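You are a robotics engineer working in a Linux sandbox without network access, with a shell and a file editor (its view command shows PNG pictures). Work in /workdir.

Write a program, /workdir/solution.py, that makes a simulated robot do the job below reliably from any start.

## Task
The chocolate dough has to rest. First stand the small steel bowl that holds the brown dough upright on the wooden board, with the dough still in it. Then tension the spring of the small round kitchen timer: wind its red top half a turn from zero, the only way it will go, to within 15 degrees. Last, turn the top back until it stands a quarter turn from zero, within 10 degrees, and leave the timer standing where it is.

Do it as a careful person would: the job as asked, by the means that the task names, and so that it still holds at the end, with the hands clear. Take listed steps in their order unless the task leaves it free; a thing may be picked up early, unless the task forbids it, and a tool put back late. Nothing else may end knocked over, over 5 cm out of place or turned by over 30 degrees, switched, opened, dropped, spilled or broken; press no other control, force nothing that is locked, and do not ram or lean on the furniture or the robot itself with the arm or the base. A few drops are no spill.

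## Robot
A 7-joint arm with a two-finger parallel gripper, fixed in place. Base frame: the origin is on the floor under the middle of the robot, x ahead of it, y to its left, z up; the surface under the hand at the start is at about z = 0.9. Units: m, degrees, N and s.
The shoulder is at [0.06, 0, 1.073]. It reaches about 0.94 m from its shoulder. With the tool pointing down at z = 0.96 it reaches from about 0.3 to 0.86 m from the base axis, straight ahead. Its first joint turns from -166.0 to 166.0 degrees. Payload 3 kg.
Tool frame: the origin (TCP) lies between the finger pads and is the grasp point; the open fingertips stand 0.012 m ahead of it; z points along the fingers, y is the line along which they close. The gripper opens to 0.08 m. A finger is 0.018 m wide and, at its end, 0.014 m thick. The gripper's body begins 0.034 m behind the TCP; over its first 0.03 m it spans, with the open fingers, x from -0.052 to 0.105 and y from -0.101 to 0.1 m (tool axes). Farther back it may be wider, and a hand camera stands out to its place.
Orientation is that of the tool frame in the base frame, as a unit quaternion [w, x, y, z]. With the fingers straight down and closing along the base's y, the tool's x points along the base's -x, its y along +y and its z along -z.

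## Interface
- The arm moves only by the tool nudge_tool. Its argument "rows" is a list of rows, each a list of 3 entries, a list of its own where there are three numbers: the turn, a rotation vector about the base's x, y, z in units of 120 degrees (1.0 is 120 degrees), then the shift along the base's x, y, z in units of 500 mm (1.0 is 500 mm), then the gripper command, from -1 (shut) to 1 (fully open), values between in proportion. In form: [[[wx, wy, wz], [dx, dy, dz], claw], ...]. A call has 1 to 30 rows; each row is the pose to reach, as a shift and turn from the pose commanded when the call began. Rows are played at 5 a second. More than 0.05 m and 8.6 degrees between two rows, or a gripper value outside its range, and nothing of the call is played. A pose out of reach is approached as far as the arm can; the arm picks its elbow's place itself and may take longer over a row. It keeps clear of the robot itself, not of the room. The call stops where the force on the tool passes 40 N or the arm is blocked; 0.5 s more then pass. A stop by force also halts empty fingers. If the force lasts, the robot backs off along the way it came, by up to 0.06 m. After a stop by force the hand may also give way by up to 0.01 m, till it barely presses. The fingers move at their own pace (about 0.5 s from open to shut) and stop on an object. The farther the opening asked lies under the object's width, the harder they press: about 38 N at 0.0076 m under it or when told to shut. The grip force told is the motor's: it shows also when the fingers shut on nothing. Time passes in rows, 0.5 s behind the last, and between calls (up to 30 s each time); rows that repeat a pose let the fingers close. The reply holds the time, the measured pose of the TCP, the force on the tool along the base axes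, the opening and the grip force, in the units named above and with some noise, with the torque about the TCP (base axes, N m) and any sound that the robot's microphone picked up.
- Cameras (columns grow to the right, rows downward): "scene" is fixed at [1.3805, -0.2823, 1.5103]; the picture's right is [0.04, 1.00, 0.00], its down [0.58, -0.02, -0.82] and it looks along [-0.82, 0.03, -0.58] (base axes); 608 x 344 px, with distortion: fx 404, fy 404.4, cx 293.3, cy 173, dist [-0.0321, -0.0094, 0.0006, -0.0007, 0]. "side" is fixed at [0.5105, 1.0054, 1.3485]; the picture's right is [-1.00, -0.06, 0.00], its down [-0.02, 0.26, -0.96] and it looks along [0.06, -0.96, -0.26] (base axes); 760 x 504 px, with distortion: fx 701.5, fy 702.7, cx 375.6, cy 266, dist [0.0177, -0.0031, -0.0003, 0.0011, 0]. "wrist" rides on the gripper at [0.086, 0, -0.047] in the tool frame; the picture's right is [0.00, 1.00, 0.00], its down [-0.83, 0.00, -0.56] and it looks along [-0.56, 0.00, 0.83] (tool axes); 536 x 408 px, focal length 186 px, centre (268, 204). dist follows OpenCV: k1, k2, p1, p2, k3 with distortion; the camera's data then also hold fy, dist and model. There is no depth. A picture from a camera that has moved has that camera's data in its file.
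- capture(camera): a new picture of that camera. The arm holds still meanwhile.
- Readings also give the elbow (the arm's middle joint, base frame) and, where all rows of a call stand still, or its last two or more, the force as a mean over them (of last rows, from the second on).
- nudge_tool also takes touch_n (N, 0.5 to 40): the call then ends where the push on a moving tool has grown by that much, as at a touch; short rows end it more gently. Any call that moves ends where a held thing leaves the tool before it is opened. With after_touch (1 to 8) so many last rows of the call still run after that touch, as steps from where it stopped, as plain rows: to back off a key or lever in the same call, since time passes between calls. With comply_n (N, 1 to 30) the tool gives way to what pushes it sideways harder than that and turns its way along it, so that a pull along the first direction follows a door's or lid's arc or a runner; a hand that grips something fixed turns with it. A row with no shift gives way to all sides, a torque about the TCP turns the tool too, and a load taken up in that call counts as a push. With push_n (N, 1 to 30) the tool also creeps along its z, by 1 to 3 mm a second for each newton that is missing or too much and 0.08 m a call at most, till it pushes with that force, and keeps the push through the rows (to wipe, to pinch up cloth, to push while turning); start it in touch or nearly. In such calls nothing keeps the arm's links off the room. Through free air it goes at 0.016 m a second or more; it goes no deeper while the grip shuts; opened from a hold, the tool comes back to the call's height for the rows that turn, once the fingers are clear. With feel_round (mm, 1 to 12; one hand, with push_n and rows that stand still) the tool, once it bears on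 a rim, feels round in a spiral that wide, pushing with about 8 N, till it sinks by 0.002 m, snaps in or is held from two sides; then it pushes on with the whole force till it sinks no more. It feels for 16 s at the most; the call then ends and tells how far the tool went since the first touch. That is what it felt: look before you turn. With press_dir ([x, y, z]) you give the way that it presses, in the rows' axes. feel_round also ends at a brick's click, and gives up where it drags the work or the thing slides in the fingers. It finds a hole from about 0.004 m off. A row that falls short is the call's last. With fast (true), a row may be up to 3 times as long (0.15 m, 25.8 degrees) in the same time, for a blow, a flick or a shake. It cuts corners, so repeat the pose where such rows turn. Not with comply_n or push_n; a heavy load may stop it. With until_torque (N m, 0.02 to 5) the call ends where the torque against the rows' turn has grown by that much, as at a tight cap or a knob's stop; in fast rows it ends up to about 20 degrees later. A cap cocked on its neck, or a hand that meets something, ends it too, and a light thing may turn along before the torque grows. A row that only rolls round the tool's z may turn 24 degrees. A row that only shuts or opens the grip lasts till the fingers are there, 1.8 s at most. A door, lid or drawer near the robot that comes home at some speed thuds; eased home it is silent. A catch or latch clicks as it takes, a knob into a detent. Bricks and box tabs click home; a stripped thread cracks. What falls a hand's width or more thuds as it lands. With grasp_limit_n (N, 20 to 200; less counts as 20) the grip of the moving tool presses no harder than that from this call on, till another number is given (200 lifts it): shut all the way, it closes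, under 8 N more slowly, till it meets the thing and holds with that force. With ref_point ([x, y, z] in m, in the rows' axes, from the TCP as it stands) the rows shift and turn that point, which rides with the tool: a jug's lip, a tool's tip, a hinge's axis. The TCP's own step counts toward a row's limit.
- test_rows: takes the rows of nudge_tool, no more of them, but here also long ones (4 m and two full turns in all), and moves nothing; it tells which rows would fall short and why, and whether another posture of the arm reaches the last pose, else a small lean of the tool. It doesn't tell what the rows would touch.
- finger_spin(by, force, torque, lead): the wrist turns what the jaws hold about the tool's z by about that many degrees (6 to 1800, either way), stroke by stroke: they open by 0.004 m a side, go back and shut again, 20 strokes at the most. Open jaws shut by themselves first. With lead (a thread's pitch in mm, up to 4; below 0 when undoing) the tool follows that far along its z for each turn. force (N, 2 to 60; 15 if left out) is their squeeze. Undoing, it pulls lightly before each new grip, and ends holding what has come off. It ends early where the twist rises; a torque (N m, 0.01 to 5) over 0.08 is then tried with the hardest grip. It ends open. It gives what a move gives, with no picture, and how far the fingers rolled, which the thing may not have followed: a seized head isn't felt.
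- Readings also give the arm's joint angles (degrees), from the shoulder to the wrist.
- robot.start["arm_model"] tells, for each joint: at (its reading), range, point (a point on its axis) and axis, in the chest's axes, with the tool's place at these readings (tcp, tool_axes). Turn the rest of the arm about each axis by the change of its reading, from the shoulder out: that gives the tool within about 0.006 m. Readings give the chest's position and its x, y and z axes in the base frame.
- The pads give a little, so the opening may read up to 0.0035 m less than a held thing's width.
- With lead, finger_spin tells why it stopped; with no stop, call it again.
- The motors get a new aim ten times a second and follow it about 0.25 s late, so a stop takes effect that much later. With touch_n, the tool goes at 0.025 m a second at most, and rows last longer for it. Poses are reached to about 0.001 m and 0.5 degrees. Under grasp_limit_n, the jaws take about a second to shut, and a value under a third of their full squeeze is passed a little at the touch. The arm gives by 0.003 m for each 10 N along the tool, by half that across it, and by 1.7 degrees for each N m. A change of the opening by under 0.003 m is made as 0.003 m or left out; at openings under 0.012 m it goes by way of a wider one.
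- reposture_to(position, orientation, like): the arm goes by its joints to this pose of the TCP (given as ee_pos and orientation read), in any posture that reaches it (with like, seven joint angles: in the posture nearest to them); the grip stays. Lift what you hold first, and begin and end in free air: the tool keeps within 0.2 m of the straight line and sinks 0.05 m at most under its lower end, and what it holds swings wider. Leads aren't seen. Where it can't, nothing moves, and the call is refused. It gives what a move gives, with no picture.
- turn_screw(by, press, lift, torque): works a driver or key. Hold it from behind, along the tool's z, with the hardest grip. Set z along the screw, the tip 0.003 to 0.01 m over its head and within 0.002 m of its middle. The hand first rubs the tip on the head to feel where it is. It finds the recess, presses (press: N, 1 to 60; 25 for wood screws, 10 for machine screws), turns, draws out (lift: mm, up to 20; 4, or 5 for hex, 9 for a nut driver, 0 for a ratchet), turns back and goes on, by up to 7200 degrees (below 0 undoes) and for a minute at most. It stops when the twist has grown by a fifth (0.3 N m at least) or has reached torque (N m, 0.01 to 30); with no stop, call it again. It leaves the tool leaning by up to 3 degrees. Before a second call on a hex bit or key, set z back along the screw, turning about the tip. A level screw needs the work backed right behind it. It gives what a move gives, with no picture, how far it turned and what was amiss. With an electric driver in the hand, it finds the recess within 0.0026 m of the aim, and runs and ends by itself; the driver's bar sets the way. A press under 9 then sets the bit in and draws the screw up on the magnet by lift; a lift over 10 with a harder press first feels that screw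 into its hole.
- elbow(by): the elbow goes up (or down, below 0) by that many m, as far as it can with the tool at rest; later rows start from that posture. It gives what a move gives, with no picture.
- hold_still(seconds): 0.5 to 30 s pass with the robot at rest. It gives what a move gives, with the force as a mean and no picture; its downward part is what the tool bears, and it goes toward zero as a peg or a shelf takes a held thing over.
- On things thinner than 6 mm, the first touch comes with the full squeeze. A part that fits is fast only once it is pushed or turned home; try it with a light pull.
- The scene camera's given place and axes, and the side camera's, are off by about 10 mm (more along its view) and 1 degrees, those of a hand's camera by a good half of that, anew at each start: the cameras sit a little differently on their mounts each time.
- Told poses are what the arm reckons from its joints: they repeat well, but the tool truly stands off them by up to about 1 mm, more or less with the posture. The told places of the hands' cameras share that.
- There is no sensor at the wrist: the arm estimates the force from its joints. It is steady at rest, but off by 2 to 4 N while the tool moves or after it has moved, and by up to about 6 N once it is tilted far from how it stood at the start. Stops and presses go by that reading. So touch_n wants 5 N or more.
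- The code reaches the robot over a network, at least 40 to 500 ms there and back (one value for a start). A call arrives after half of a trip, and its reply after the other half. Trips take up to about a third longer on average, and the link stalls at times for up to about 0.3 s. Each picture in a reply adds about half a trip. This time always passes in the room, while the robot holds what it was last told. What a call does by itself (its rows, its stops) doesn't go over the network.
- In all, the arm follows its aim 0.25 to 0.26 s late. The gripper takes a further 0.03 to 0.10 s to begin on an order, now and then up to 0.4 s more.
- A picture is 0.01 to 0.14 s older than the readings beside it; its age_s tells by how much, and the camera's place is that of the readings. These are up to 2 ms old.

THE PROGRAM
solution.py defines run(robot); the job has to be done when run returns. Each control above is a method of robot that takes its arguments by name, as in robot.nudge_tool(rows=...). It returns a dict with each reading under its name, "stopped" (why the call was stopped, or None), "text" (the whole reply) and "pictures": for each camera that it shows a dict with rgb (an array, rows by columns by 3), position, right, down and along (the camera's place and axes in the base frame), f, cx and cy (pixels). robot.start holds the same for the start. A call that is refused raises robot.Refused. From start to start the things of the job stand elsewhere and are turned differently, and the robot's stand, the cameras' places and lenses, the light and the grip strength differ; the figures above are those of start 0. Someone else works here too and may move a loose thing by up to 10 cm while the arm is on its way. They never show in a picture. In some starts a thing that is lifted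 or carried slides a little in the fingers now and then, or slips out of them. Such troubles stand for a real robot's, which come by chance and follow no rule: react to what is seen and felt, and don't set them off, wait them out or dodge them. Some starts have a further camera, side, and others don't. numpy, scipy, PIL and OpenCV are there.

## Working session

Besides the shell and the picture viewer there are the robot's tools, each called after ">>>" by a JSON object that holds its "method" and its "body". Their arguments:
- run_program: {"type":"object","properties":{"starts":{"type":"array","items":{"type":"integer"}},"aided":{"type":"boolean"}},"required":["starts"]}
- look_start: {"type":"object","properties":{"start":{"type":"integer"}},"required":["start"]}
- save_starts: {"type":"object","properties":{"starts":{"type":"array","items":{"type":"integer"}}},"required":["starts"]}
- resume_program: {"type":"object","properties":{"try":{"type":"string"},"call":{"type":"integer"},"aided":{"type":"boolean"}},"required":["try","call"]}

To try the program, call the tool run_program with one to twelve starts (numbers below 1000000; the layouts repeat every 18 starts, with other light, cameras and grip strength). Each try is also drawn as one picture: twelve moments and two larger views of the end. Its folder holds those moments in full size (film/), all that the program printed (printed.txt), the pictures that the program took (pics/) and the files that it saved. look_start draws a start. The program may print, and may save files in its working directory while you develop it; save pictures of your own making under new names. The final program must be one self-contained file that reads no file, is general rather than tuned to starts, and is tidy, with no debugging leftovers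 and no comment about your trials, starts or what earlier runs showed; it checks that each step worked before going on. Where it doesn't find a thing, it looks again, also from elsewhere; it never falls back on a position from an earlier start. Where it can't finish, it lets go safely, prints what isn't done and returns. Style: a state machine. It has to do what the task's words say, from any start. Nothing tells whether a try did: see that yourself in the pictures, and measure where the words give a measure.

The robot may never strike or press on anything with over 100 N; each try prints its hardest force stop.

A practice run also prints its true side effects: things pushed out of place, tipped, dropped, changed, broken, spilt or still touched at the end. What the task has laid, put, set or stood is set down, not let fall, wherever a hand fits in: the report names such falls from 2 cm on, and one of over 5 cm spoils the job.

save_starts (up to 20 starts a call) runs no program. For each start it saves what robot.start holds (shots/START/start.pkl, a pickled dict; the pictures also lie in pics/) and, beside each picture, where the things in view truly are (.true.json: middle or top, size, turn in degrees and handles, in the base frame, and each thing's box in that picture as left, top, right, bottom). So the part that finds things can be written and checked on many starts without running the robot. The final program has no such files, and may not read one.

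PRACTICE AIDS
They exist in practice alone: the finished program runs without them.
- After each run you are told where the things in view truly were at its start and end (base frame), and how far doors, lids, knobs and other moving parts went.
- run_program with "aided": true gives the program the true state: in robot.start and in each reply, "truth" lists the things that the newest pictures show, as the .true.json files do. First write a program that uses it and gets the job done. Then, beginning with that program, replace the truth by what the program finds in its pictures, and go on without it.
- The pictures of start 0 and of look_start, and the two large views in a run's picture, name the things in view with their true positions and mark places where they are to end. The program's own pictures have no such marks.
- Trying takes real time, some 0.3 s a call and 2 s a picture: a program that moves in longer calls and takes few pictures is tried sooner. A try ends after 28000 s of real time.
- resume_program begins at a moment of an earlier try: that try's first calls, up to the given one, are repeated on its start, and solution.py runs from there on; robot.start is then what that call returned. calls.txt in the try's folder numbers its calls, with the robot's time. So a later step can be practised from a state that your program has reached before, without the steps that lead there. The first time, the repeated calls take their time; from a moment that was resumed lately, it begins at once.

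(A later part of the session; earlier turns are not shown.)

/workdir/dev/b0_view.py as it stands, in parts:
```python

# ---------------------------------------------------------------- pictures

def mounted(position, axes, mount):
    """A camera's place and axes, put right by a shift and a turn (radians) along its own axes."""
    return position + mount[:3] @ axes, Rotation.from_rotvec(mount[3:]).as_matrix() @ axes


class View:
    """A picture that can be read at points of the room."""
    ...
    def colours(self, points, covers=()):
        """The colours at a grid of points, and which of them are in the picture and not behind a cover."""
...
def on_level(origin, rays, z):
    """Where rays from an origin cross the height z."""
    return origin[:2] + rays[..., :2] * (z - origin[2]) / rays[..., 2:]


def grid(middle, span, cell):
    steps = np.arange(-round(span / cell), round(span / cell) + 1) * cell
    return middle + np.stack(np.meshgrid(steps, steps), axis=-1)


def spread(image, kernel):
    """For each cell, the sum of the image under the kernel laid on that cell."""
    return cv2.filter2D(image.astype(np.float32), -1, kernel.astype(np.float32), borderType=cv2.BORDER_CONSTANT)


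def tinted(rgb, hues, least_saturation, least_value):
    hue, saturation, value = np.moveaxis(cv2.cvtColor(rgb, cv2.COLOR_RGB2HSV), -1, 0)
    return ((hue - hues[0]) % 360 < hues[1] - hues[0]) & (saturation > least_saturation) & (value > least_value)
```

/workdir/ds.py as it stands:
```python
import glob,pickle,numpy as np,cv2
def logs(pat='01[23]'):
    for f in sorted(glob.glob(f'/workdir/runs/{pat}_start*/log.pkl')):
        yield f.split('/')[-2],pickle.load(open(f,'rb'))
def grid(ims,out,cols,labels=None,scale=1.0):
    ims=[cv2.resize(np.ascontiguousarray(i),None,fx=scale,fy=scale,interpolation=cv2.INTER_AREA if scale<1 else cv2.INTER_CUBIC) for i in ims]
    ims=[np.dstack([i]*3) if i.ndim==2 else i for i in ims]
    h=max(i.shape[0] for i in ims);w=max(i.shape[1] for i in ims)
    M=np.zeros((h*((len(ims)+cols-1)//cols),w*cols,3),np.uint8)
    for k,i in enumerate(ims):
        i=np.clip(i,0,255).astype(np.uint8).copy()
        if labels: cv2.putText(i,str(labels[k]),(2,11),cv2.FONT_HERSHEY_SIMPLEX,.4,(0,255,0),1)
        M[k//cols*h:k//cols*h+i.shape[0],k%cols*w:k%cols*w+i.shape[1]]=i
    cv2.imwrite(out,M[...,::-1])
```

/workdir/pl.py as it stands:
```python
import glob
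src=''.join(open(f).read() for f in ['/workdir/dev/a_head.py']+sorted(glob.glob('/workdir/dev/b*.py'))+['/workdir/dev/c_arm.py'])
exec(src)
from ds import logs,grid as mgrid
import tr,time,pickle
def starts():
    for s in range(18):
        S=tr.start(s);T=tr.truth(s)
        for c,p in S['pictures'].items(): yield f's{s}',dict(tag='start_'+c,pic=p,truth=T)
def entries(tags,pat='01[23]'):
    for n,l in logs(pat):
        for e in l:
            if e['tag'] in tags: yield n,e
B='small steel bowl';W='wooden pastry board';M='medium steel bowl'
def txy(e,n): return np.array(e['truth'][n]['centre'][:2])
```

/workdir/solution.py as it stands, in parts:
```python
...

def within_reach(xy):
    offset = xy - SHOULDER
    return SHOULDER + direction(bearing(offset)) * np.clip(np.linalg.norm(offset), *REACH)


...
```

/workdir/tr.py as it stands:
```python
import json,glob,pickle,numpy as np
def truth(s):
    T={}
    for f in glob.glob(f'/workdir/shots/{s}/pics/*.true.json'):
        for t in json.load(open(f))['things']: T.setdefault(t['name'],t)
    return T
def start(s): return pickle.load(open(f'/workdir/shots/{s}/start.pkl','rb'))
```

```bash
cd /workdir && mkdir -p old && cp -r dev old/dev1 && rm dev/b1_held.py && cat > dev/a_head.py <<'EOF'
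"""Stand the dough bowl on the board, wind the kitchen timer half a turn and turn it back to a quarter.

Lengths are in m and angles in degrees. A pose of the hand is the array
(x, y, z, yaw, tip, lean): the TCP, the heading of the tool's x (the camera's side), and
the tool's turns out of the vertical about its own x and y.
"""
from collections import Counter, defaultdict, namedtuple
from itertools import cycle, islice

import cv2
import numpy as np
from scipy.ndimage import gaussian_filter1d
from scipy.optimize import least_squares
from scipy.spatial.transform import Rotation

Round = namedtuple("Round", "xy top radius slope", defaults=[np.zeros(2)])
Board = namedtuple("Board", "xy yaw")
Colour = namedtuple("Colour", "hues saturation value")
Kind = namedtuple("Kind", "radius top filling firmness")
Hold = namedtuple("Hold", "facing depth sag opening")
Dial = namedtuple("Dial", "xy numerals ticks pointer")

# The things.
COUNTER_Z = 0.9
BOARD_SIZE = np.array([0.34, 0.24])
BOARD_Z = COUNTER_Z + 0.016
BOWL_RADIUS, BOWL_HEIGHT, BOWL_FOOT = 0.1005, 0.089, 0.055
FLANGE_MIDDLE = 0.004
TIMER_RADIUS, TIMER_HEIGHT, RED_HEIGHT = 0.031, 0.062, 0.0095
WOOD = Colour((14, 62), 0.3, 0.42)
RED = Colour((-14, 11), 0.45, 0.25)
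DOUGH_BOWL = Kind(BOWL_RADIUS, COUNTER_Z + BOWL_HEIGHT + 0.01, Colour((8, 30), 0.27, 0.15), 0.02)
BATTER_BOWL = Kind(0.119, COUNTER_Z + 0.104, Colour((32, 64), 0.22, 0.35), 5.0)

# The arm.
SHOULDER = np.array([0.06, 0.0])
REACH = (0.35, 0.80)
HEADINGS = (-75.0, 105.0)
ROLLS = (-180.0, 100.0)
FINGERTIP = 0.012
TRAVEL_Z, LOOKOUT_Z = COUNTER_Z + 0.22, COUNTER_Z + 0.4
OPEN, HALF_OPEN, SHUT = 1.0, 0.4, -1.0
ROW_TURN, ROWS_A_CALL = 7.5, 22
ROUND_THE_MAST = [(-0.36, 0.24, 1.2, 330), (-0.36, 0.04, 1.4, 355), (-0.15, -0.01, 1.5, 315),
                  (0.05, 0.1, 1.5, 285), (0.2, 0.38, 1.35, 250)]

# Holding the bowl by its wall. Its weight pries the fingers apart as it sags, over the pads' lever.
WALL_RADIUS, WALL_DEPTH, WALL_SLOPE = 0.088, 0.025, 10.0
WALL_OPENINGS, PAD_LEVER = (0.0015, 0.02), 0.0165
PLACED_RIM_Z = BOARD_Z + BOWL_HEIGHT
CARRY_RIM_Z = PLACED_RIM_Z + 0.023
CARRY_LEG = 0.11

# Turning the timer's top, clockwise from zero. The clockwork runs back by RUN_DOWN a second.
WOUND, SET = (181.0, 8.0), (92.0, 4.0)
RUN_DOWN = 0.1
DIAL_DEPTH = 0.007
PRESS_DEPTHS, PRESS_FORCE = (0.009, 0.013), 9.0


def direction(angle):
    return np.stack([np.cos(np.radians(angle)), np.sin(np.radians(angle))], axis=-1)


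def bearing(vector):
    return float(np.degrees(np.arctan2(vector[1], vector[0])))


def wrap(angle, period=360.0):
    return (angle + period / 2) % period - period / 2


def distance(a, b):
    return float(np.linalg.norm(np.asarray(a) - b))


def at_height(xy, z):
    xy = np.asarray(xy, float)
    return np.concatenate([xy, np.broadcast_to(z, xy.shape[:-1])[..., None]], axis=-1)
EOF
python3 - <<'EOF'
s=open('/workdir/dev/b0_view.py').read()
s=s.replace('''def tinted(rgb, hues, least_saturation, least_value):
    hue, saturation, value = np.moveaxis(cv2.cvtColor(rgb, cv2.COLOR_RGB2HSV), -1, 0)
    return ((hue - hues[0]) % 360 < hues[1] - hues[0]) & (saturation > least_saturation) & (value > least_value)
''','''def tinted(rgb, colour):
    """Where the hue is in the colour's range, and saturation and value are above the colour's."""
    hue, saturation, value = np.moveaxis(cv2.cvtColor(rgb, cv2.COLOR_RGB2HSV), -1, 0)
    first, last = colour.hues
    return ((hue - first) % 360 < last - first) & (saturation > colour.saturation) & (value > colour.value)
''').replace("\n# ------","\n\n# ------",1)
open('/workdir/dev/b0_view.py','w').write(s)
EOF
cat > dev/b1_bowl.py <<'EOF'


# ---------------------------------------------------------------- the bowls

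def match_ring(view, kind, near, span, cell=0.004):
    """How clear the clearest ring of a bowl's size with its filling's colour inside is, and its middle."""
    radius = kind.radius - FLANGE_MIDDLE
    places = grid(near, span + radius, cell)
    rgb, seen = view.colours(at_height(places, kind.top))
    shade = cv2.GaussianBlur(np.sqrt(rgb[..., 2]), (0, 0), 0.8)
    slope = cv2.Sobel(shade, -1, 1, 0) + 1j * cv2.Sobel(shade, -1, 0, 1)
    edge = seen * slope ** 2 / (np.abs(slope) ** 2 + 0.15 ** 2)
    offsets = grid(0.0, radius + 0.01, cell) @ (1, 1j)
    ring, disc = np.abs(np.abs(offsets) - radius) < 0.0075, np.abs(offsets) < 0.8 * radius
    radial = ring * np.exp(2j * np.angle(offsets))
    roundness = spread(edge.real, radial.real) + spread(edge.imag, radial.imag)
    roundness /= np.maximum(spread(seen, ring), 0.7 * ring.sum())
    filled = spread(tinted(rgb, kind.filling) & seen, disc) / np.maximum(spread(seen, disc), 0.5 * disc.sum())
    score = roundness * np.clip(filled / 0.3, 0, 1) * (np.linalg.norm(places - near, axis=-1) < span)
    best = np.unravel_index(np.argmax(score), score.shape)
    return score[best], places[best]


def across_rim(view, points):
    """At each point of a rim, the direction that crosses it squarely in the picture."""
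    across = np.cross(points - view.position, np.roll(points, 1, axis=-2) - np.roll(points, -1, axis=-2))
    return across / np.linalg.norm(across, axis=-1, keepdims=True)


def ridge(left, middle, right):
    return middle - (left + right) / 2 - np.abs(left - right) / 4


def fit_rim(view, kind, xy):
    """Fits a rim to the steel-grey ridge in a picture; gives it with the share of the rim that fits."""
    around = direction(np.arange(0.0, 360.0, 3.0)) * (kind.radius - FLANGE_MIDDLE)
    guess = np.r_[xy, kind.top, 0.0, 0.0]
    firmness = np.array([0.01, 0.01, kind.firmness, kind.firmness / 2, kind.firmness / 2])
    step, width = 0.0005, 14

    def circle(fit):
        return at_height(fit[:2] + around, fit[2] - 0.002 + around @ fit[3:])

    def misses(fit):
        return np.sum((circle(fit) - marks) * across, axis=1)[found]

    fit = guess
    for search in (40, 24, 14, 8):
        across = across_rim(view, circle(fit))
        lines = circle(fit)[:, None] + across[:, None] * step * np.arange(-search - width, search + width + 1)[:, None]
        rgb, seen = view.colours(lines)
        shade = cv2.GaussianBlur(np.sqrt(rgb[..., 2]), (0, 0), sigmaX=width / 4, sigmaY=0.01)
        height = ridge(shade[:, :-2 * width], shade[:, width:-width], shade[:, 2 * width:])
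        height *= seen[:, :-2 * width] & seen[:, 2 * width:]
        found = height.max(axis=1) > 0.03
        marks = lines[np.arange(len(lines)), height.argmax(axis=1) + width]
        fit = least_squares(lambda fit: np.r_[misses(fit), firmness * (fit - guess)], fit,
                            loss="cauchy", f_scale=step * search / 5, x_scale=(1, 1, 1, 10, 10)).x
    return Round(fit[:2], fit[2], kind.radius, fit[3:]), np.sum(np.abs(misses(fit)) < 0.002) / len(around)


def find_bowl(view, near, span, kind=DOUGH_BOWL):
    """The rim of a bowl of this kind within span of a place, or None."""
    score, xy = match_ring(view, kind, near, span)
    if score < 0.3:
        return None
    rim, share = fit_rim(view, kind, xy)
    return rim if share > 0.4 and score + share > 0.9 else None


def find_batter_bowl(view, near, span):
    return find_bowl(view, near, span, BATTER_BOWL)


def held_depth(view, pose, hold):
    """How far below the rim the fingers now hold the bowl's wall."""
    ahead = direction(hold.facing)
    depth, reach, tilt = (axis.reshape(-1, 1) for axis in np.meshgrid(
        np.arange(-0.004, 0.033, 0.001), WALL_RADIUS + np.arange(-0.004, 0.007, 0.002),
        np.radians(pose[4] - WALL_SLOPE - hold.sag + np.arange(-2, 3))))
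    middles = at_height(pose[:2] + ahead * (reach - depth * tilt), (pose[2] + depth + reach * tilt)[:, 0])
    around = direction(np.arange(0.0, 360.0, 5.0)) * (BOWL_RADIUS - FLANGE_MIDDLE)
    points = middles[:, None] + at_height(around, -0.002) + (tilt * (around @ ahead))[..., None] * (0, 0, 1)
    across = across_rim(view, points)
    rgb, seen = zip(*(view.colours(points + step * across) for step in (-0.0055, -0.002, 0.0, 0.002, 0.0055)))
    left, *middle, right = np.sqrt(np.array(rgb)[..., 2])
    score = np.mean(np.clip(ridge(left, np.mean(middle, axis=0), right), -0.05, 0.1) * np.all(seen, axis=0), axis=1)
    return float(depth[np.argmax(score - 0.5 * np.abs(depth[:, 0] - hold.depth)), 0])
EOF
cat > dev/b2_board.py <<'EOF'


# ---------------------------------------------------------------- the board

def board_axes(board):
    return direction(np.array([board.yaw, board.yaw + 90.0]))


def beyond_board(board, xy):
    """How far points lie outside the board's edges (below 0: inside)."""
    return np.max(np.abs((xy - board.xy) @ board_axes(board).T) - BOARD_SIZE / 2, axis=-1)


def match_board(view, near, span, covers, cell=0.006):
    """How well a board can explain the wood in a picture, and the board that does it best."""
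    places = grid(near, span + 0.24, cell)
    rgb, seen = view.colours(at_height(places, BOARD_Z), covers)
    wood, dark = tinted(rgb, WOOD) & seen, (rgb.max(axis=-1) < 0.35) & seen
    away = np.linalg.norm(places - near, axis=-1)
    matches = []
    for yaw in np.arange(0.0, 180.0, 4.0):
        beyond = beyond_board(Board(np.zeros(2), yaw), grid(0.0, 0.24, cell))
        inside, border = beyond < 0, (beyond > 0.005) & (beyond < 0.03)
        score = (spread(wood, inside - 2.0 * border) - spread(dark, inside)) / inside.sum()
        score = np.where(away < span, score - 0.02 * away / span, -1.0)
        best = np.unravel_index(np.argmax(score), score.shape)
        matches.append((score[best], Board(places[best], yaw)))
    return max(matches, key=lambda match: match[0])


def board_edge(view, board, covers, search):
    """Points of the wood's edge that the picture shows near the edges of this board, one a centimetre."""
    steps = np.arange(-search - 0.006, search + 0.006, 0.0005)[:, None]
    lines = []
    for side in range(4):
        outward, along = direction(board.yaw + 90.0 * np.array([side, side + 1]))
        depth, length = np.roll(BOARD_SIZE, side) / 2
        lines += [board.xy + along * shift + outward * (depth + steps)
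                  for shift in np.arange(0.015 - length, length - 0.01, 0.01)]
    lines = at_height(lines, BOARD_Z)
    rgb, seen = view.colours(lines, covers)
    warmth = cv2.GaussianBlur(rgb[..., 0] - rgb[..., 2], (0, 0), sigmaX=2.5, sigmaY=0.01)
    ends = (tinted(rgb, WOOD) & seen)[:, :-24] & seen[:, 24:] & (warmth[:, 24:] < 0.5 * warmth[:, :-24])
    drop = (warmth[:, 8:-16] - warmth[:, 16:-8]) * ends
    found = np.flatnonzero(drop.max(axis=1) > 0.06)
    return lines[found, drop[found].argmax(axis=1) + 12]


def find_board(view, near, span, covers=()):
    """The board within span of a place, or None. Covers are things that may hide a part of it."""
    score, board = match_board(view, near, span, covers)
    for search in (0.03, 0.01):
        edge = board_edge(view, board, covers, search)[:, :2]
        if score < (0.08 if covers else 0.55) or len(edge) < 40:
            return None
        fit = least_squares(lambda fit: beyond_board(Board(fit[:2], fit[2]), edge), np.r_[board.xy, board.yaw],
                            loss="cauchy", f_scale=search / 5, x_scale=(1, 1, 300)).x
        board = Board(fit[:2], fit[2])
    return board


def fit_mount(views, boards):
    """How the hand's camera sits off its told place, and the board, from views of it; None if they disagree."""
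    sights = [(board_edge(view, board, (), 0.012) - view.position) @ view.axes.T for view, board in zip(views, boards)]

    def misses(fit):
        cameras = [mounted(view.position, view.axes, fit[:6]) for view in views]
        return [beyond_board(Board(fit[6:8], fit[8]), on_level(position, rays @ axes, BOARD_Z))
                for rays, (position, axes) in zip(sights, cameras)]

    fit = np.r_[np.zeros(6), boards[-1].xy, boards[-1].yaw]
    for tolerance in (0.01, 0.001):
        fit = least_squares(lambda fit: np.concatenate([*misses(fit), 0.1 * fit[:3], 0.05 * fit[3:6]]), fit,
                            loss="cauchy", f_scale=tolerance, x_scale=np.r_[np.ones(8), 300]).x
    agree = all(np.mean(np.abs(miss) < 0.002) > 0.7 for miss in misses(fit))
    return (fit[:6], Board(fit[6:8], fit[8])) if agree and np.linalg.norm(fit[:3]) < 0.03 else None
EOF
cat > dev/b3_timer.py <<'EOF'


# ---------------------------------------------------------------- the timer

def red_tops(view, near, span, top, cell):
    """The middles of the red patches that are wholly in the picture and as wide as the timer."""
    places = grid(near, span + 0.08, cell)
    rgb, seen = view.colours(at_height(places, top - RED_HEIGHT))
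    count, labels, sizes, _ = cv2.connectedComponentsWithStats(np.uint8(tinted(rgb, RED) & seen))
    for label in range(1, count):
        if sizes[label, cv2.CC_STAT_AREA] * cell ** 2 < TIMER_RADIUS ** 2:
            continue
        patch = labels == label
        away = bearing(places[patch].mean(axis=0) - view.position[:2])
        axes = direction(np.array([away, away + 90.0]))
        low, high = np.percentile(places[patch] @ axes.T, (0.2, 99.8), axis=0)
        length, width = (high - low) / (2 * TIMER_RADIUS)
        middle = np.array([low[0] + TIMER_RADIUS, (low[1] + high[1]) / 2]) @ axes
        whole = seen[cv2.dilate(np.uint8(patch), np.ones((3, 3))) > 0].all()
        if whole and 0.8 < width < 1.25 and 0.7 < length < 2.5 and distance(middle, near) < span:
            yield middle


def find_timer(view, near, span, top=COUNTER_Z + TIMER_HEIGHT):
    """The timer within span of a place, or None."""
    for span, cell in ((span, 0.003), (0.015, 0.0004)):
        near = min(red_tops(view, near, span, top, cell), key=lambda xy: distance(xy, near), default=None)
        if near is None:
            return None
    return Round(near, top, TIMER_RADIUS)


def unroll_dial(views, timer):
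    """The timer's side for each half degree of heading, from views all round it; None if it is not there."""
    heights = timer.top - RED_HEIGHT - np.arange(2, 54) * 0.0005
    numerals, ticks, base = slice(0, 15), slice(17, 28), slice(40, 52)
    fan = np.arange(-88, 89)
    weight = np.cos(np.radians(fan * 0.9))
    strips, weights, middles = np.zeros((3, 720)), np.full(720, 0.05), []
    for view in views:
        centred = find_timer(view, timer.xy, 0.015, timer.top)
        if centred is None:
            return None
        middles.append(centred.xy)
        columns = (round(2 * bearing(view.position[:2] - centred.xy)) + fan) % 720
        wall = centred.xy + TIMER_RADIUS * direction(columns / 2)
        rgb, _ = view.colours(np.array([at_height(wall, z) for z in heights]))
        white = cv2.GaussianBlur(rgb[..., 1], (0, 0), 1.0)
        ink = 1 - white / (cv2.morphologyEx(white, cv2.MORPH_CLOSE, np.ones((1, 35))) + 0.01)
        red = (rgb[..., 0] - rgb[..., 1:].max(axis=-1)) / (rgb[..., 0] + 0.1)
        strips[:, columns] += weight * [ink[numerals].mean(axis=0), ink[ticks].mean(axis=0), red[base].mean(axis=0)]
        weights[columns] += weight
    strips = gaussian_filter1d(strips / weights, 4, mode="wrap")
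    marks = strips[:2] - gaussian_filter1d(strips[:2], 24, mode="wrap")
    narrow = strips[2] - np.maximum(np.roll(strips[2], 14), np.roll(strips[2], -14))
    return Dial(np.mean(middles, axis=0), *marks, np.argmax(narrow) / 2 if narrow.max() > 0.1 else None)


def dial_angle(zero, dial, turned):
    """How far the top stands from zero, or None if the marks are unclear.

    The marks look much alike half a turn on; turned, the hand's own count, tells the halves apart.
    """
    fit = sum(np.fft.irfft(np.fft.rfft(then) * np.conj(np.fft.rfft(now)))
              / (np.linalg.norm(then) * np.linalg.norm(now) + 1e-9)
              for then, now in ((zero.numerals, dial.numerals), (zero.ticks, dial.ticks)))
    shifts = turned + wrap(np.arange(720) / 2 - turned)
    best = np.argmax(fit + 0.5 * (np.abs(shifts - turned) < 90))
    if fit[best] < 0.9:
        return None
    return shifts[best] + (0.0 if None in (zero.pointer, dial.pointer) else wrap(dial.pointer - zero.pointer))
EOF
cat > dev/c_arm.py <<'EOF'


# ---------------------------------------------------------------- poses and clearance

FLIP = Rotation.from_euler("x", 180, degrees=True)


def orientation(pose):
    return FLIP * Rotation.from_euler("ZXY", [-pose[3], pose[4], pose[5]], degrees=True)


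def hand_pose(xy, z, roll=0.0, lean=0.0):
    """The pose over xy with the wrist rolled clockwise from 'camera towards the robot'."""
    return np.array([xy[0], xy[1], z, bearing(xy - SHOULDER) + 180.0 - roll, 0.0, lean])


def roll_for(xy, yaw):
    """The roll within the wrist's range that comes nearest to this yaw of the hand over xy."""
    middle = np.mean(ROLLS)
    return float(np.clip(middle + wrap(bearing(xy - SHOULDER) + 180.0 - yaw - middle), *ROLLS))


def changed(pose, z=None, dz=0.0, turn=0.0):
    """The pose at another height, or turned clockwise as seen from above."""
    pose = np.array(pose)
    pose[2] = pose[2] + dz if z is None else z
    pose[3] -= turn
    return pose


def withdrawn(pose, by):
    """The pose drawn back along the fingers."""
    return pose - np.r_[orientation(pose).apply([0, 0, by]), 0, 0, 0]


def within_reach(xy, farthest=REACH[1]):
    return SHOULDER + direction(bearing(xy - SHOULDER)) * np.clip(distance(xy, SHOULDER), REACH[0], farthest)


def box_points(*spans):
    axes = [np.linspace(low, high, int((high - low) / 0.012) + 2) for low, high in spans]
    return np.stack(np.meshgrid(*axes), axis=-1).reshape(-1, 3)


HAND_POINTS = np.vstack([
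    box_points((-0.034, 0.034), (-0.102, 0.102), (-0.064, -0.034)),  # body
    box_points((-0.052, 0.105), (-0.028, 0.028), (-0.064, -0.034)),  # camera and back block
    box_points((-0.011, 0.011), (-0.064, 0.064), (-0.034, FINGERTIP)),  # open fingers
])


def hand_clearance(pose, obstacles):
    """The least distance between the hand and the obstacles, taken as upright cylinders."""
    points = orientation(pose).apply(HAND_POINTS) + pose[:3]
    gaps = [1.0]
    for thing in obstacles:
        beside = np.linalg.norm(points[:, :2] - thing.xy, axis=1) - thing.radius
        above = points[:, 2] - thing.top
        gaps.append(np.hypot(np.maximum(beside, 0), np.maximum(above, 0)).min())
    return float(min(gaps))


def bowl_clearance(xy, obstacles):
    return min([distance(xy, thing.xy) - thing.radius - BOWL_RADIUS for thing in obstacles] + [1.0])


def wall_pose(xy, rim_z, facing, depth=WALL_DEPTH, sag=0.0):
    """The pose that holds the wall of a level bowl at xy; facing is the heading from the hand to its middle."""
    return np.r_[xy - WALL_RADIUS * direction(facing), rim_z - depth, facing + 270.0, WALL_SLOPE + sag, 0.0]


def grasp_pose(bowl, facing):
    """The pose that takes the wall of a bowl as it stands, level or not."""
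    ahead, aside = direction(np.array([facing, facing - 90.0])) @ bowl.slope
    pose = wall_pose(bowl.xy + WALL_DEPTH * bowl.slope, bowl.top - WALL_RADIUS * ahead, facing)
    return pose + np.r_[0, 0, 0, 0, np.degrees([ahead, aside])]


def choose_facing(xy, rim_z, obstacles):
    """The side from which to hold a bowl at xy: in reach, clear, and as near the robot's side as can be."""
    def cost(swing):
        pose = wall_pose(xy, rim_z, ahead + swing)
        out_of_reach = distance(pose[:2], within_reach(pose[:2]))
        crowded = max(0.0, 0.02 - hand_clearance(pose, obstacles))
        return abs(swing) + 4000 * out_of_reach + 8000 * crowded

    ahead = bearing(xy - SHOULDER)
    return ahead + min(np.arange(-80.0, 81.0, 10.0), key=cost)


def choose_spot(board, obstacles):
    """The place for the bowl: the board's middle, or the nearest place on it that leaves room."""
    slack = BOARD_SIZE / 2 - BOWL_FOOT - 0.02
    spots = [board.xy + (slack * (a, b)) @ board_axes(board)
             for a in np.linspace(-1, 1, 13) for b in np.linspace(-1, 1, 9)]
    return min(spots, key=lambda xy: distance(xy, board.xy) + 5 * max(0.0, 0.04 - bowl_clearance(xy, obstacles)))


def carry_path(start, goal, facings, obstacles):
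    """Stations (x, y, rim height, facing) of the bowl: low and round the obstacles, or else over them."""
    parts = np.linspace(0, 1, 41)
    aside = direction(bearing(goal - start) + 90.0)

    def path(bulge, rim_z):
        places = start + np.outer(parts, goal - start) + np.outer(bulge * np.sin(np.pi * parts), aside)
        return np.c_[at_height(places, rim_z), np.interp(parts, (0, 1), facings)]

    wanted = max(-0.01, min(0.035, *(bowl_clearance(xy, obstacles) - 0.003 for xy in (start, goal))))
    for bulge in sorted(np.arange(-6, 7) * 0.025, key=abs):
        stations = path(bulge, CARRY_RIM_Z)
        if all(bowl_clearance(station[:2], obstacles) >= wanted
               and hand_clearance(wall_pose(station[:2], *station[2:]), obstacles) >= 0.012 for station in stations):
            return stations
    return path(0.0, max(thing.top for thing in obstacles) + BOWL_HEIGHT + 0.025)


def choose_swing(timer, obstacles):
    """The lean, and the first and last roll, between which the hand can turn freely on the timer."""
    rolls = np.arange(ROLLS[0] + 15, ROLLS[1] - 9, 2.5)
    for margin, least in ((0.014, 45.0), (0.009, 30.0), (0.005, 15.0)):
        for lean in (0.0, -10.0, -15.0, -20.0):
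            free = [hand_clearance(hand_pose(timer.xy, timer.top - DIAL_DEPTH, roll, lean), obstacles) >= margin
                    for roll in rolls]
            edges = np.flatnonzero(np.diff(np.r_[0, free, 0])).reshape(-1, 2)
            spans = [(rolls[first], rolls[behind - 1]) for first, behind in edges]
            first, last = max(spans, key=lambda span: span[1] - span[0], default=(0.0, 0.0))
            if last - first >= least:
                return lean, first, last
    return None


# ---------------------------------------------------------------- the arm

class Arm:
    """Plays poses as rows and keeps the commanded pose (aim) and the measured one (pose)."""

    def __init__(self, robot):
        self.robot = robot
        self.claw = OPEN
        self.aim = hand_pose(np.array(robot.start["ee_pos"][:2]), 0.0, roll=robot.start["joint angles"][6])
        self.note(robot.start)
        self.aim = self.pose

    def note(self, reply):
        w, x, y, z = reply["orientation"]
        back, tip, lean = (FLIP.inv() * Rotation.from_quat([x, y, z, w])).as_euler("ZXY", degrees=True)
        self.pose = np.r_[reply["ee_pos"], self.aim[3] + wrap(-back - self.aim[3]), tip, lean]
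        self.force = np.array(reply["contact_force"])
        self.opening = reply["opening"]
        self.time = reply["t"]

    def rows(self, poses):
        undo = orientation(self.aim).inv()
        return [[((orientation(pose) * undo).as_rotvec(degrees=True) / 120).tolist(),
                 ((pose[:3] - self.aim[:3]) / 0.5).tolist(), self.claw] for pose in poses]

    def play(self, poses, pressing=False, **options):
        """Goes through the poses; tells whether the hand got to the last one."""
        for first in range(0, len(poses), ROWS_A_CALL):
            batch = poses[first:first + ROWS_A_CALL]
            reply = self.robot.nudge_tool(rows=self.rows(batch), **options)
            self.aim = np.array(batch[-1])
            self.note(reply)
            miss = self.pose - self.aim
            short = np.linalg.norm(miss[:3]) > (0.02 if pressing else 0.008) or np.abs(miss[3:]).max() > 4
            if reply["stopped"] or short:
                self.aim = self.pose
                return False
        return True

    def line(self, goal, step=0.03, turn=ROW_TURN, **options):
        """Goes straight to a pose, by at most step and turn a row."""
        return self.play(steps_between(self.aim, goal, step, turn), **options)

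    def travel(self, goal):
        """Goes to a pose above everything on the counter, in an arc round the robot."""
        if self.aim[2] < TRAVEL_Z - 0.005 and not self.line(changed(self.aim, z=TRAVEL_Z)):
            return False
        ends = [np.r_[bearing(pose[:2] - SHOULDER), distance(pose[:2], SHOULDER), pose[2:]] for pose in (self.aim, goal)]
        change = ends[1] - ends[0]
        arc = np.radians(change[0]) * max(ends[0][1], ends[1][1])
        count = int(max(np.linalg.norm([arc, *change[1:3]]) / 0.04, np.linalg.norm(change[3:]) / ROW_TURN)) + 1
        return self.play([np.r_[SHOULDER + direction(p[0]) * p[1], p[2:]] for p in np.linspace(*ends, count + 1)[1:]])

    def unhook(self):
        """If the arm lies behind the mast of its stand, takes the hand round the mast and over the shoulder."""
        xy, z = self.aim[:2], self.aim[2]
        heading = bearing(xy - SHOULDER)
        if heading < 90.0 or not self.line(hand_pose(xy, z)):
            return
        in_front = hand_pose(SHOULDER + 0.5 * direction(70.0), z + 0.1)
        if "body" in self.robot.test_rows(rows=self.rows([in_front]))["text"]:
            self.travel(hand_pose(SHOULDER + max(0.48, distance(xy, SHOULDER)) * direction(heading + 8.0), z))
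            for station in ROUND_THE_MAST:
                self.line(np.r_[station, 0.0, 0.0], step=0.04)

    def grip(self, claw):
        self.claw = claw
        return self.play([self.aim] * 4)

    def rest(self):
        """Holds still and gives the mean upward force on the tool."""
        self.note(self.robot.hold_still(seconds=0.5))
        return self.force[2]

    def settle(self):
        """Takes the measured pose as the aim, in free air, so that stops leave no offset between the two."""
        self.rest()
        self.aim = self.pose
EOF
python3 - <<'EOF'
s=open('/workdir/dev/c_arm.py').read()
s=s.replace('''def within_reach(''','''def steps_between(start, goal, step, turn):
    change = goal - start
    count = int(max(np.linalg.norm(change[:3]) / step, np.linalg.norm(change[3:]) / turn)) + 1
    return list(np.linspace(start, goal, count + 1)[1:])


def within_reach(''',1)
open('/workdir/dev/c_arm.py','w').write(s)
EOF
cat > t1.py <<'EOF'
from pl import *
import itertools,collections
R=collections.defaultdict(list); mounts=pickle.load(open('/tmp/mounts.pkl','rb'))
for n,e in itertools.chain(starts(),entries(('start_scene','start_side','start_wrist','over_board','over_bowl','pre','placed2','timer1','timer2'))):
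    v=View(e['pic'],mounts[n]) if n in mounts and 'start' not in e['tag'] else View(e['pic']); T=e['truth']
    for name,k in ((B,DOUGH_BOWL),(M,BATTER_BOWL)):
        if name not in T: continue
        r=find_bowl(v,SHOULDER,1.0,k)
        R[name[:5],e['tag']].append((distance(r.xy,txy(e,name)) if r else -1,n[-3:]))
for k,r in sorted(R.items()):
    d=np.array([x[0] for x in r]); print(k,len(d),'none',(d<0).sum(),'err',(np.percentile(d[d>=0],[50,90,100])*1000).round(1) if (d>=0).any() else '',[(x[1],round(x[0],2)) for x in r if x[0]>.08])
EOF
python3 t1.py
```

```text
('mediu', 'over_board') 8 none 0 err [ 3.9 10.  10.8] []
('mediu', 'over_bowl') 16 none 0 err [ 2.6  5.6 11. ] []
('mediu', 'placed2') 16 none 10 err [2.6 3.4 3.7] []
('mediu', 'pre') 16 none 15 err [3. 3. 3.] []
('mediu', 'start_scene') 18 none 0 err [13.5 19.5 32.6] []
('mediu', 'start_side') 18 none 4 err [14.9 30.2 54.6] []
('mediu', 'start_wrist') 18 none 1 err [ 5.3 14.1 31.9] []
('mediu', 'timer1') 16 none 6 err [1.9 2.8 7.3] []
('mediu', 'timer2') 16 none 5 err [ 2.5  3.3 15.9] []
('small', 'over_board') 16 none 0 err [ 4.4  8.6 21. ] []
('small', 'over_bowl') 16 none 0 err [ 2.2  6.3 14. ] []
('small', 'placed2') 16 none 0 err [ 1.6  6.7 11.6] []
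('small', 'pre') 16 none 0 err [2.5 5.2 8. ] []
('small', 'start_scene') 34 none 0 err [16.4 26.1 41.7] []
('small', 'start_side') 34 none 1 err [ 10.3  24.9 125.4] [('t50', 0.13)]
('small', 'start_wrist') 34 none 13 err [ 7.7 33.3 49.7] []
('small', 'timer1') 16 none 16 err  []
('small', 'timer2') 16 none 5 err [ 7.4 24.1 28.9] []
```

```bash
cd /workdir && ls && ls dev && cat dev/a_head.py dev/b0_view.py dev/b1_bowl.py
```

```text
dev
ds.py
geo.py
mont.py
old
pics
pl.py
runs
shots
solution.py
start0
t1.py
t10.py
t11.py
t2.py
t3.py
t4.py
t5.py
t6.py
t7.py
t8.py
t9.py
tr.py
a_head.py
b0_view.py
b1_bowl.py
b2_board.py
b3_timer.py
c_arm.py
e1.py
e2.py
e3.py
e4.py
e5.py
e6.py
e7.py
e8.py
e9.py
lib.py
"""Stand the dough bowl on the board, wind the kitchen timer half a turn and turn it back to a quarter.

Lengths are in m and angles in degrees. A pose of the hand is the array
(x, y, z, yaw, tip, lean): the TCP, the heading of the tool's x (the camera's side), and
the tool's turns out of the vertical about its own x and y.
"""
from collections import Counter, defaultdict, namedtuple
from itertools import cycle, islice

import cv2
import numpy as np
from scipy.ndimage import gaussian_filter1d
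from scipy.optimize import least_squares
from scipy.spatial.transform import Rotation

Round = namedtuple("Round", "xy top radius slope", defaults=[np.zeros(2)])
Board = namedtuple("Board", "xy yaw")
Colour = namedtuple("Colour", "hues saturation value")
Kind = namedtuple("Kind", "radius top filling firmness")
Hold = namedtuple("Hold", "facing depth sag opening")
Dial = namedtuple("Dial", "xy numerals ticks pointer")

# The things.
COUNTER_Z = 0.9
BOARD_SIZE = np.array([0.34, 0.24])
BOARD_Z = COUNTER_Z + 0.016
BOWL_RADIUS, BOWL_HEIGHT, BOWL_FOOT = 0.1005, 0.089, 0.055
FLANGE_MIDDLE = 0.004
TIMER_RADIUS, TIMER_HEIGHT, RED_HEIGHT = 0.031, 0.062, 0.0095
WOOD = Colour((14, 62), 0.3, 0.42)
RED = Colour((-14, 11), 0.45, 0.25)
DOUGH_BOWL = Kind(BOWL_RADIUS, COUNTER_Z + BOWL_HEIGHT + 0.01, Colour((8, 30), 0.27, 0.15), 0.02)
BATTER_BOWL = Kind(0.119, COUNTER_Z + 0.104, Colour((32, 64), 0.22, 0.35), 5.0)

# The arm.
SHOULDER = np.array([0.06, 0.0])
REACH = (0.35, 0.80)
HEADINGS = (-75.0, 105.0)
ROLLS = (-180.0, 100.0)
FINGERTIP = 0.012
TRAVEL_Z, LOOKOUT_Z = COUNTER_Z + 0.22, COUNTER_Z + 0.4
OPEN, HALF_OPEN, SHUT = 1.0, 0.4, -1.0
ROW_TURN, ROWS_A_CALL = 7.5, 22
ROUND_THE_MAST = [(-0.36, 0.24, 1.2, 330), (-0.36, 0.04, 1.4, 355), (-0.15, -0.01, 1.5, 315),
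                  (0.05, 0.1, 1.5, 285), (0.2, 0.38, 1.35, 250)]

# Holding the bowl by its wall. Its weight pries the fingers apart as it sags, over the pads' lever.
WALL_RADIUS, WALL_DEPTH, WALL_SLOPE = 0.088, 0.025, 10.0
WALL_OPENINGS, PAD_LEVER = (0.0015, 0.02), 0.0165
PLACED_RIM_Z = BOARD_Z + BOWL_HEIGHT
CARRY_RIM_Z = PLACED_RIM_Z + 0.023
CARRY_LEG = 0.11

# Turning the timer's top, clockwise from zero. The clockwork runs back by RUN_DOWN a second.
WOUND, SET = (181.0, 8.0), (92.0, 4.0)
RUN_DOWN = 0.1
DIAL_DEPTH = 0.007
PRESS_DEPTHS, PRESS_FORCE = (0.009, 0.013), 9.0


def direction(angle):
    return np.stack([np.cos(np.radians(angle)), np.sin(np.radians(angle))], axis=-1)


def bearing(vector):
    return float(np.degrees(np.arctan2(vector[1], vector[0])))


def wrap(angle, period=360.0):
    return (angle + period / 2) % period - period / 2


def distance(a, b):
    return float(np.linalg.norm(np.asarray(a) - b))


def at_height(xy, z):
    xy = np.asarray(xy, float)
    return np.concatenate([xy, np.broadcast_to(z, xy.shape[:-1])[..., None]], axis=-1)


# ---------------------------------------------------------------- pictures

def mounted(position, axes, mount):
    """A camera's place and axes, put right by a shift and a turn (radians) along its own axes."""
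    return position + mount[:3] @ axes, Rotation.from_rotvec(mount[3:]).as_matrix() @ axes


class View:
    """A picture that can be read at points of the room."""

    def __init__(self, picture, mount=np.zeros(6)):
        self.rgb = np.asarray(picture["rgb"], np.float32) / 255
        self.position, self.axes = mounted(np.array(picture["position"], float), np.array(
            [picture["right"], picture["down"], picture["along"]], float), mount)
        self.focal = np.array([picture["f"], picture.get("fy", picture["f"])], float)
        self.middle = np.array([picture["cx"], picture["cy"]], float)
        self.distortion = np.array(picture.get("dist", np.zeros(5)), float)

    def pixels(self, points):
        k1, k2, p1, p2, k3 = self.distortion
        local = (points - self.position) @ self.axes.T
        x, y = np.moveaxis(local[..., :2] / np.maximum(local[..., 2:], 0.01), -1, 0)
        rr = x * x + y * y
        swell = 1 + rr * (k1 + rr * (k2 + rr * k3))
        bent = np.stack([x * swell + 2 * p1 * x * y + p2 * (rr + 2 * x * x),
                         y * swell + 2 * p2 * x * y + p1 * (rr + 2 * y * y)], axis=-1)
        off_lens = (local[..., 2] < 0.01) | (np.abs(swell - 1) > 0.2)
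        return np.where(off_lens[..., None], -9.0, bent * self.focal + self.middle).astype(np.float32)

    def colours(self, points, covers=()):
        """The colours at a grid of points, and which of them are in the picture and not behind a cover."""
        pixels = self.pixels(points)
        seen = np.all((pixels > 1) & (pixels < np.array(self.rgb.shape[1::-1]) - 2), axis=-1)
        for cover in covers:
            for depth in (0.0, 0.02, 0.04, 0.06):
                crossing = on_level(self.position, points - self.position, cover.top - depth)
                seen &= np.linalg.norm(crossing - cover.xy, axis=-1) > cover.radius + 0.008 - 8 * depth ** 2
        return cv2.remap(self.rgb, pixels, None, cv2.INTER_LINEAR, borderMode=cv2.BORDER_REPLICATE), seen


def on_level(origin, rays, z):
    """Where rays from an origin cross the height z."""
    return origin[:2] + rays[..., :2] * (z - origin[2]) / rays[..., 2:]


def grid(middle, span, cell):
    steps = np.arange(-round(span / cell), round(span / cell) + 1) * cell
    return middle + np.stack(np.meshgrid(steps, steps), axis=-1)


def spread(image, kernel):
    """For each cell, the sum of the image under the kernel laid on that cell."""
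    return cv2.filter2D(image.astype(np.float32), -1, kernel.astype(np.float32), borderType=cv2.BORDER_CONSTANT)


def tinted(rgb, colour):
    """Where the hue is in the colour's range, and saturation and value are above the colour's."""
    hue, saturation, value = np.moveaxis(cv2.cvtColor(rgb, cv2.COLOR_RGB2HSV), -1, 0)
    first, last = colour.hues
    return ((hue - first) % 360 < last - first) & (saturation > colour.saturation) & (value > colour.value)


# ---------------------------------------------------------------- the bowls

def match_ring(view, kind, near, span, cell=0.004):
    """How clear the clearest ring of a bowl's size with its filling's colour inside is, and its middle."""
    radius = kind.radius - FLANGE_MIDDLE
    places = grid(near, span + radius, cell)
    rgb, seen = view.colours(at_height(places, kind.top))
    shade = cv2.GaussianBlur(np.sqrt(rgb[..., 2]), (0, 0), 0.8)
    slope = cv2.Sobel(shade, -1, 1, 0) + 1j * cv2.Sobel(shade, -1, 0, 1)
    edge = seen * slope ** 2 / (np.abs(slope) ** 2 + 0.15 ** 2)
    offsets = grid(0.0, radius + 0.01, cell) @ (1, 1j)
    ring, disc = np.abs(np.abs(offsets) - radius) < 0.0075, np.abs(offsets) < 0.8 * radius
    radial = ring * np.exp(2j * np.angle(offsets))
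    roundness = spread(edge.real, radial.real) + spread(edge.imag, radial.imag)
    roundness /= np.maximum(spread(seen, ring), 0.7 * ring.sum())
    filled = spread(tinted(rgb, kind.filling) & seen, disc) / np.maximum(spread(seen, disc), 0.5 * disc.sum())
    score = roundness * np.clip(filled / 0.3, 0, 1) * (np.linalg.norm(places - near, axis=-1) < span)
    best = np.unravel_index(np.argmax(score), score.shape)
    return score[best], places[best]


def across_rim(view, points):
    """At each point of a rim, the direction that crosses it squarely in the picture."""
    across = np.cross(points - view.position, np.roll(points, 1, axis=-2) - np.roll(points, -1, axis=-2))
    return across / np.linalg.norm(across, axis=-1, keepdims=True)


def ridge(left, middle, right):
    return middle - (left + right) / 2 - np.abs(left - right) / 4


def fit_rim(view, kind, xy):
    """Fits a rim to the steel-grey ridge in a picture; gives it with the share of the rim that fits."""
    around = direction(np.arange(0.0, 360.0, 3.0)) * (kind.radius - FLANGE_MIDDLE)
    guess = np.r_[xy, kind.top, 0.0, 0.0]
    firmness = np.array([0.01, 0.01, kind.firmness, kind.firmness / 2, kind.firmness / 2])
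    step, width = 0.0005, 14

    def circle(fit):
        return at_height(fit[:2] + around, fit[2] - 0.002 + around @ fit[3:])

    def misses(fit):
        return np.sum((circle(fit) - marks) * across, axis=1)[found]

    fit = guess
    for search in (40, 24, 14, 8):
        across = across_rim(view, circle(fit))
        lines = circle(fit)[:, None] + across[:, None] * step * np.arange(-search - width, search + width + 1)[:, None]
        rgb, seen = view.colours(lines)
        shade = cv2.GaussianBlur(np.sqrt(rgb[..., 2]), (0, 0), sigmaX=width / 4, sigmaY=0.01)
        height = ridge(shade[:, :-2 * width], shade[:, width:-width], shade[:, 2 * width:])
        height *= seen[:, :-2 * width] & seen[:, 2 * width:]
        found = height.max(axis=1) > 0.03
        marks = lines[np.arange(len(lines)), height.argmax(axis=1) + width]
        fit = least_squares(lambda fit: np.r_[misses(fit), firmness * (fit - guess)], fit,
                            loss="cauchy", f_scale=step * search / 5, x_scale=(1, 1, 1, 10, 10)).x
    return Round(fit[:2], fit[2], kind.radius, fit[3:]), np.sum(np.abs(misses(fit)) < 0.002) / len(around)


def find_bowl(view, near, span, kind=DOUGH_BOWL):
    """The rim of a bowl of this kind within span of a place, or None."""
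    score, xy = match_ring(view, kind, near, span)
    if score < 0.3:
        return None
    rim, share = fit_rim(view, kind, xy)
    return rim if share > 0.4 and score + share > 0.9 else None


def find_batter_bowl(view, near, span):
    return find_bowl(view, near, span, BATTER_BOWL)


def held_depth(view, pose, hold):
    """How far below the rim the fingers now hold the bowl's wall."""
    ahead = direction(hold.facing)
    depth, reach, tilt = (axis.reshape(-1, 1) for axis in np.meshgrid(
        np.arange(-0.004, 0.033, 0.001), WALL_RADIUS + np.arange(-0.004, 0.007, 0.002),
        np.radians(pose[4] - WALL_SLOPE - hold.sag + np.arange(-2, 3))))
    middles = at_height(pose[:2] + ahead * (reach - depth * tilt), (pose[2] + depth + reach * tilt)[:, 0])
    around = direction(np.arange(0.0, 360.0, 5.0)) * (BOWL_RADIUS - FLANGE_MIDDLE)
    points = middles[:, None] + at_height(around, -0.002) + (tilt * (around @ ahead))[..., None] * (0, 0, 1)
    across = across_rim(view, points)
    rgb, seen = zip(*(view.colours(points + step * across) for step in (-0.0055, -0.002, 0.0, 0.002, 0.0055)))
    left, *middle, right = np.sqrt(np.array(rgb)[..., 2])
    score = np.mean(np.clip(ridge(left, np.mean(middle, axis=0), right), -0.05, 0.1) * np.all(seen, axis=0), axis=1)
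    return float(depth[np.argmax(score - 0.5 * np.abs(depth[:, 0] - hold.depth)), 0])
```

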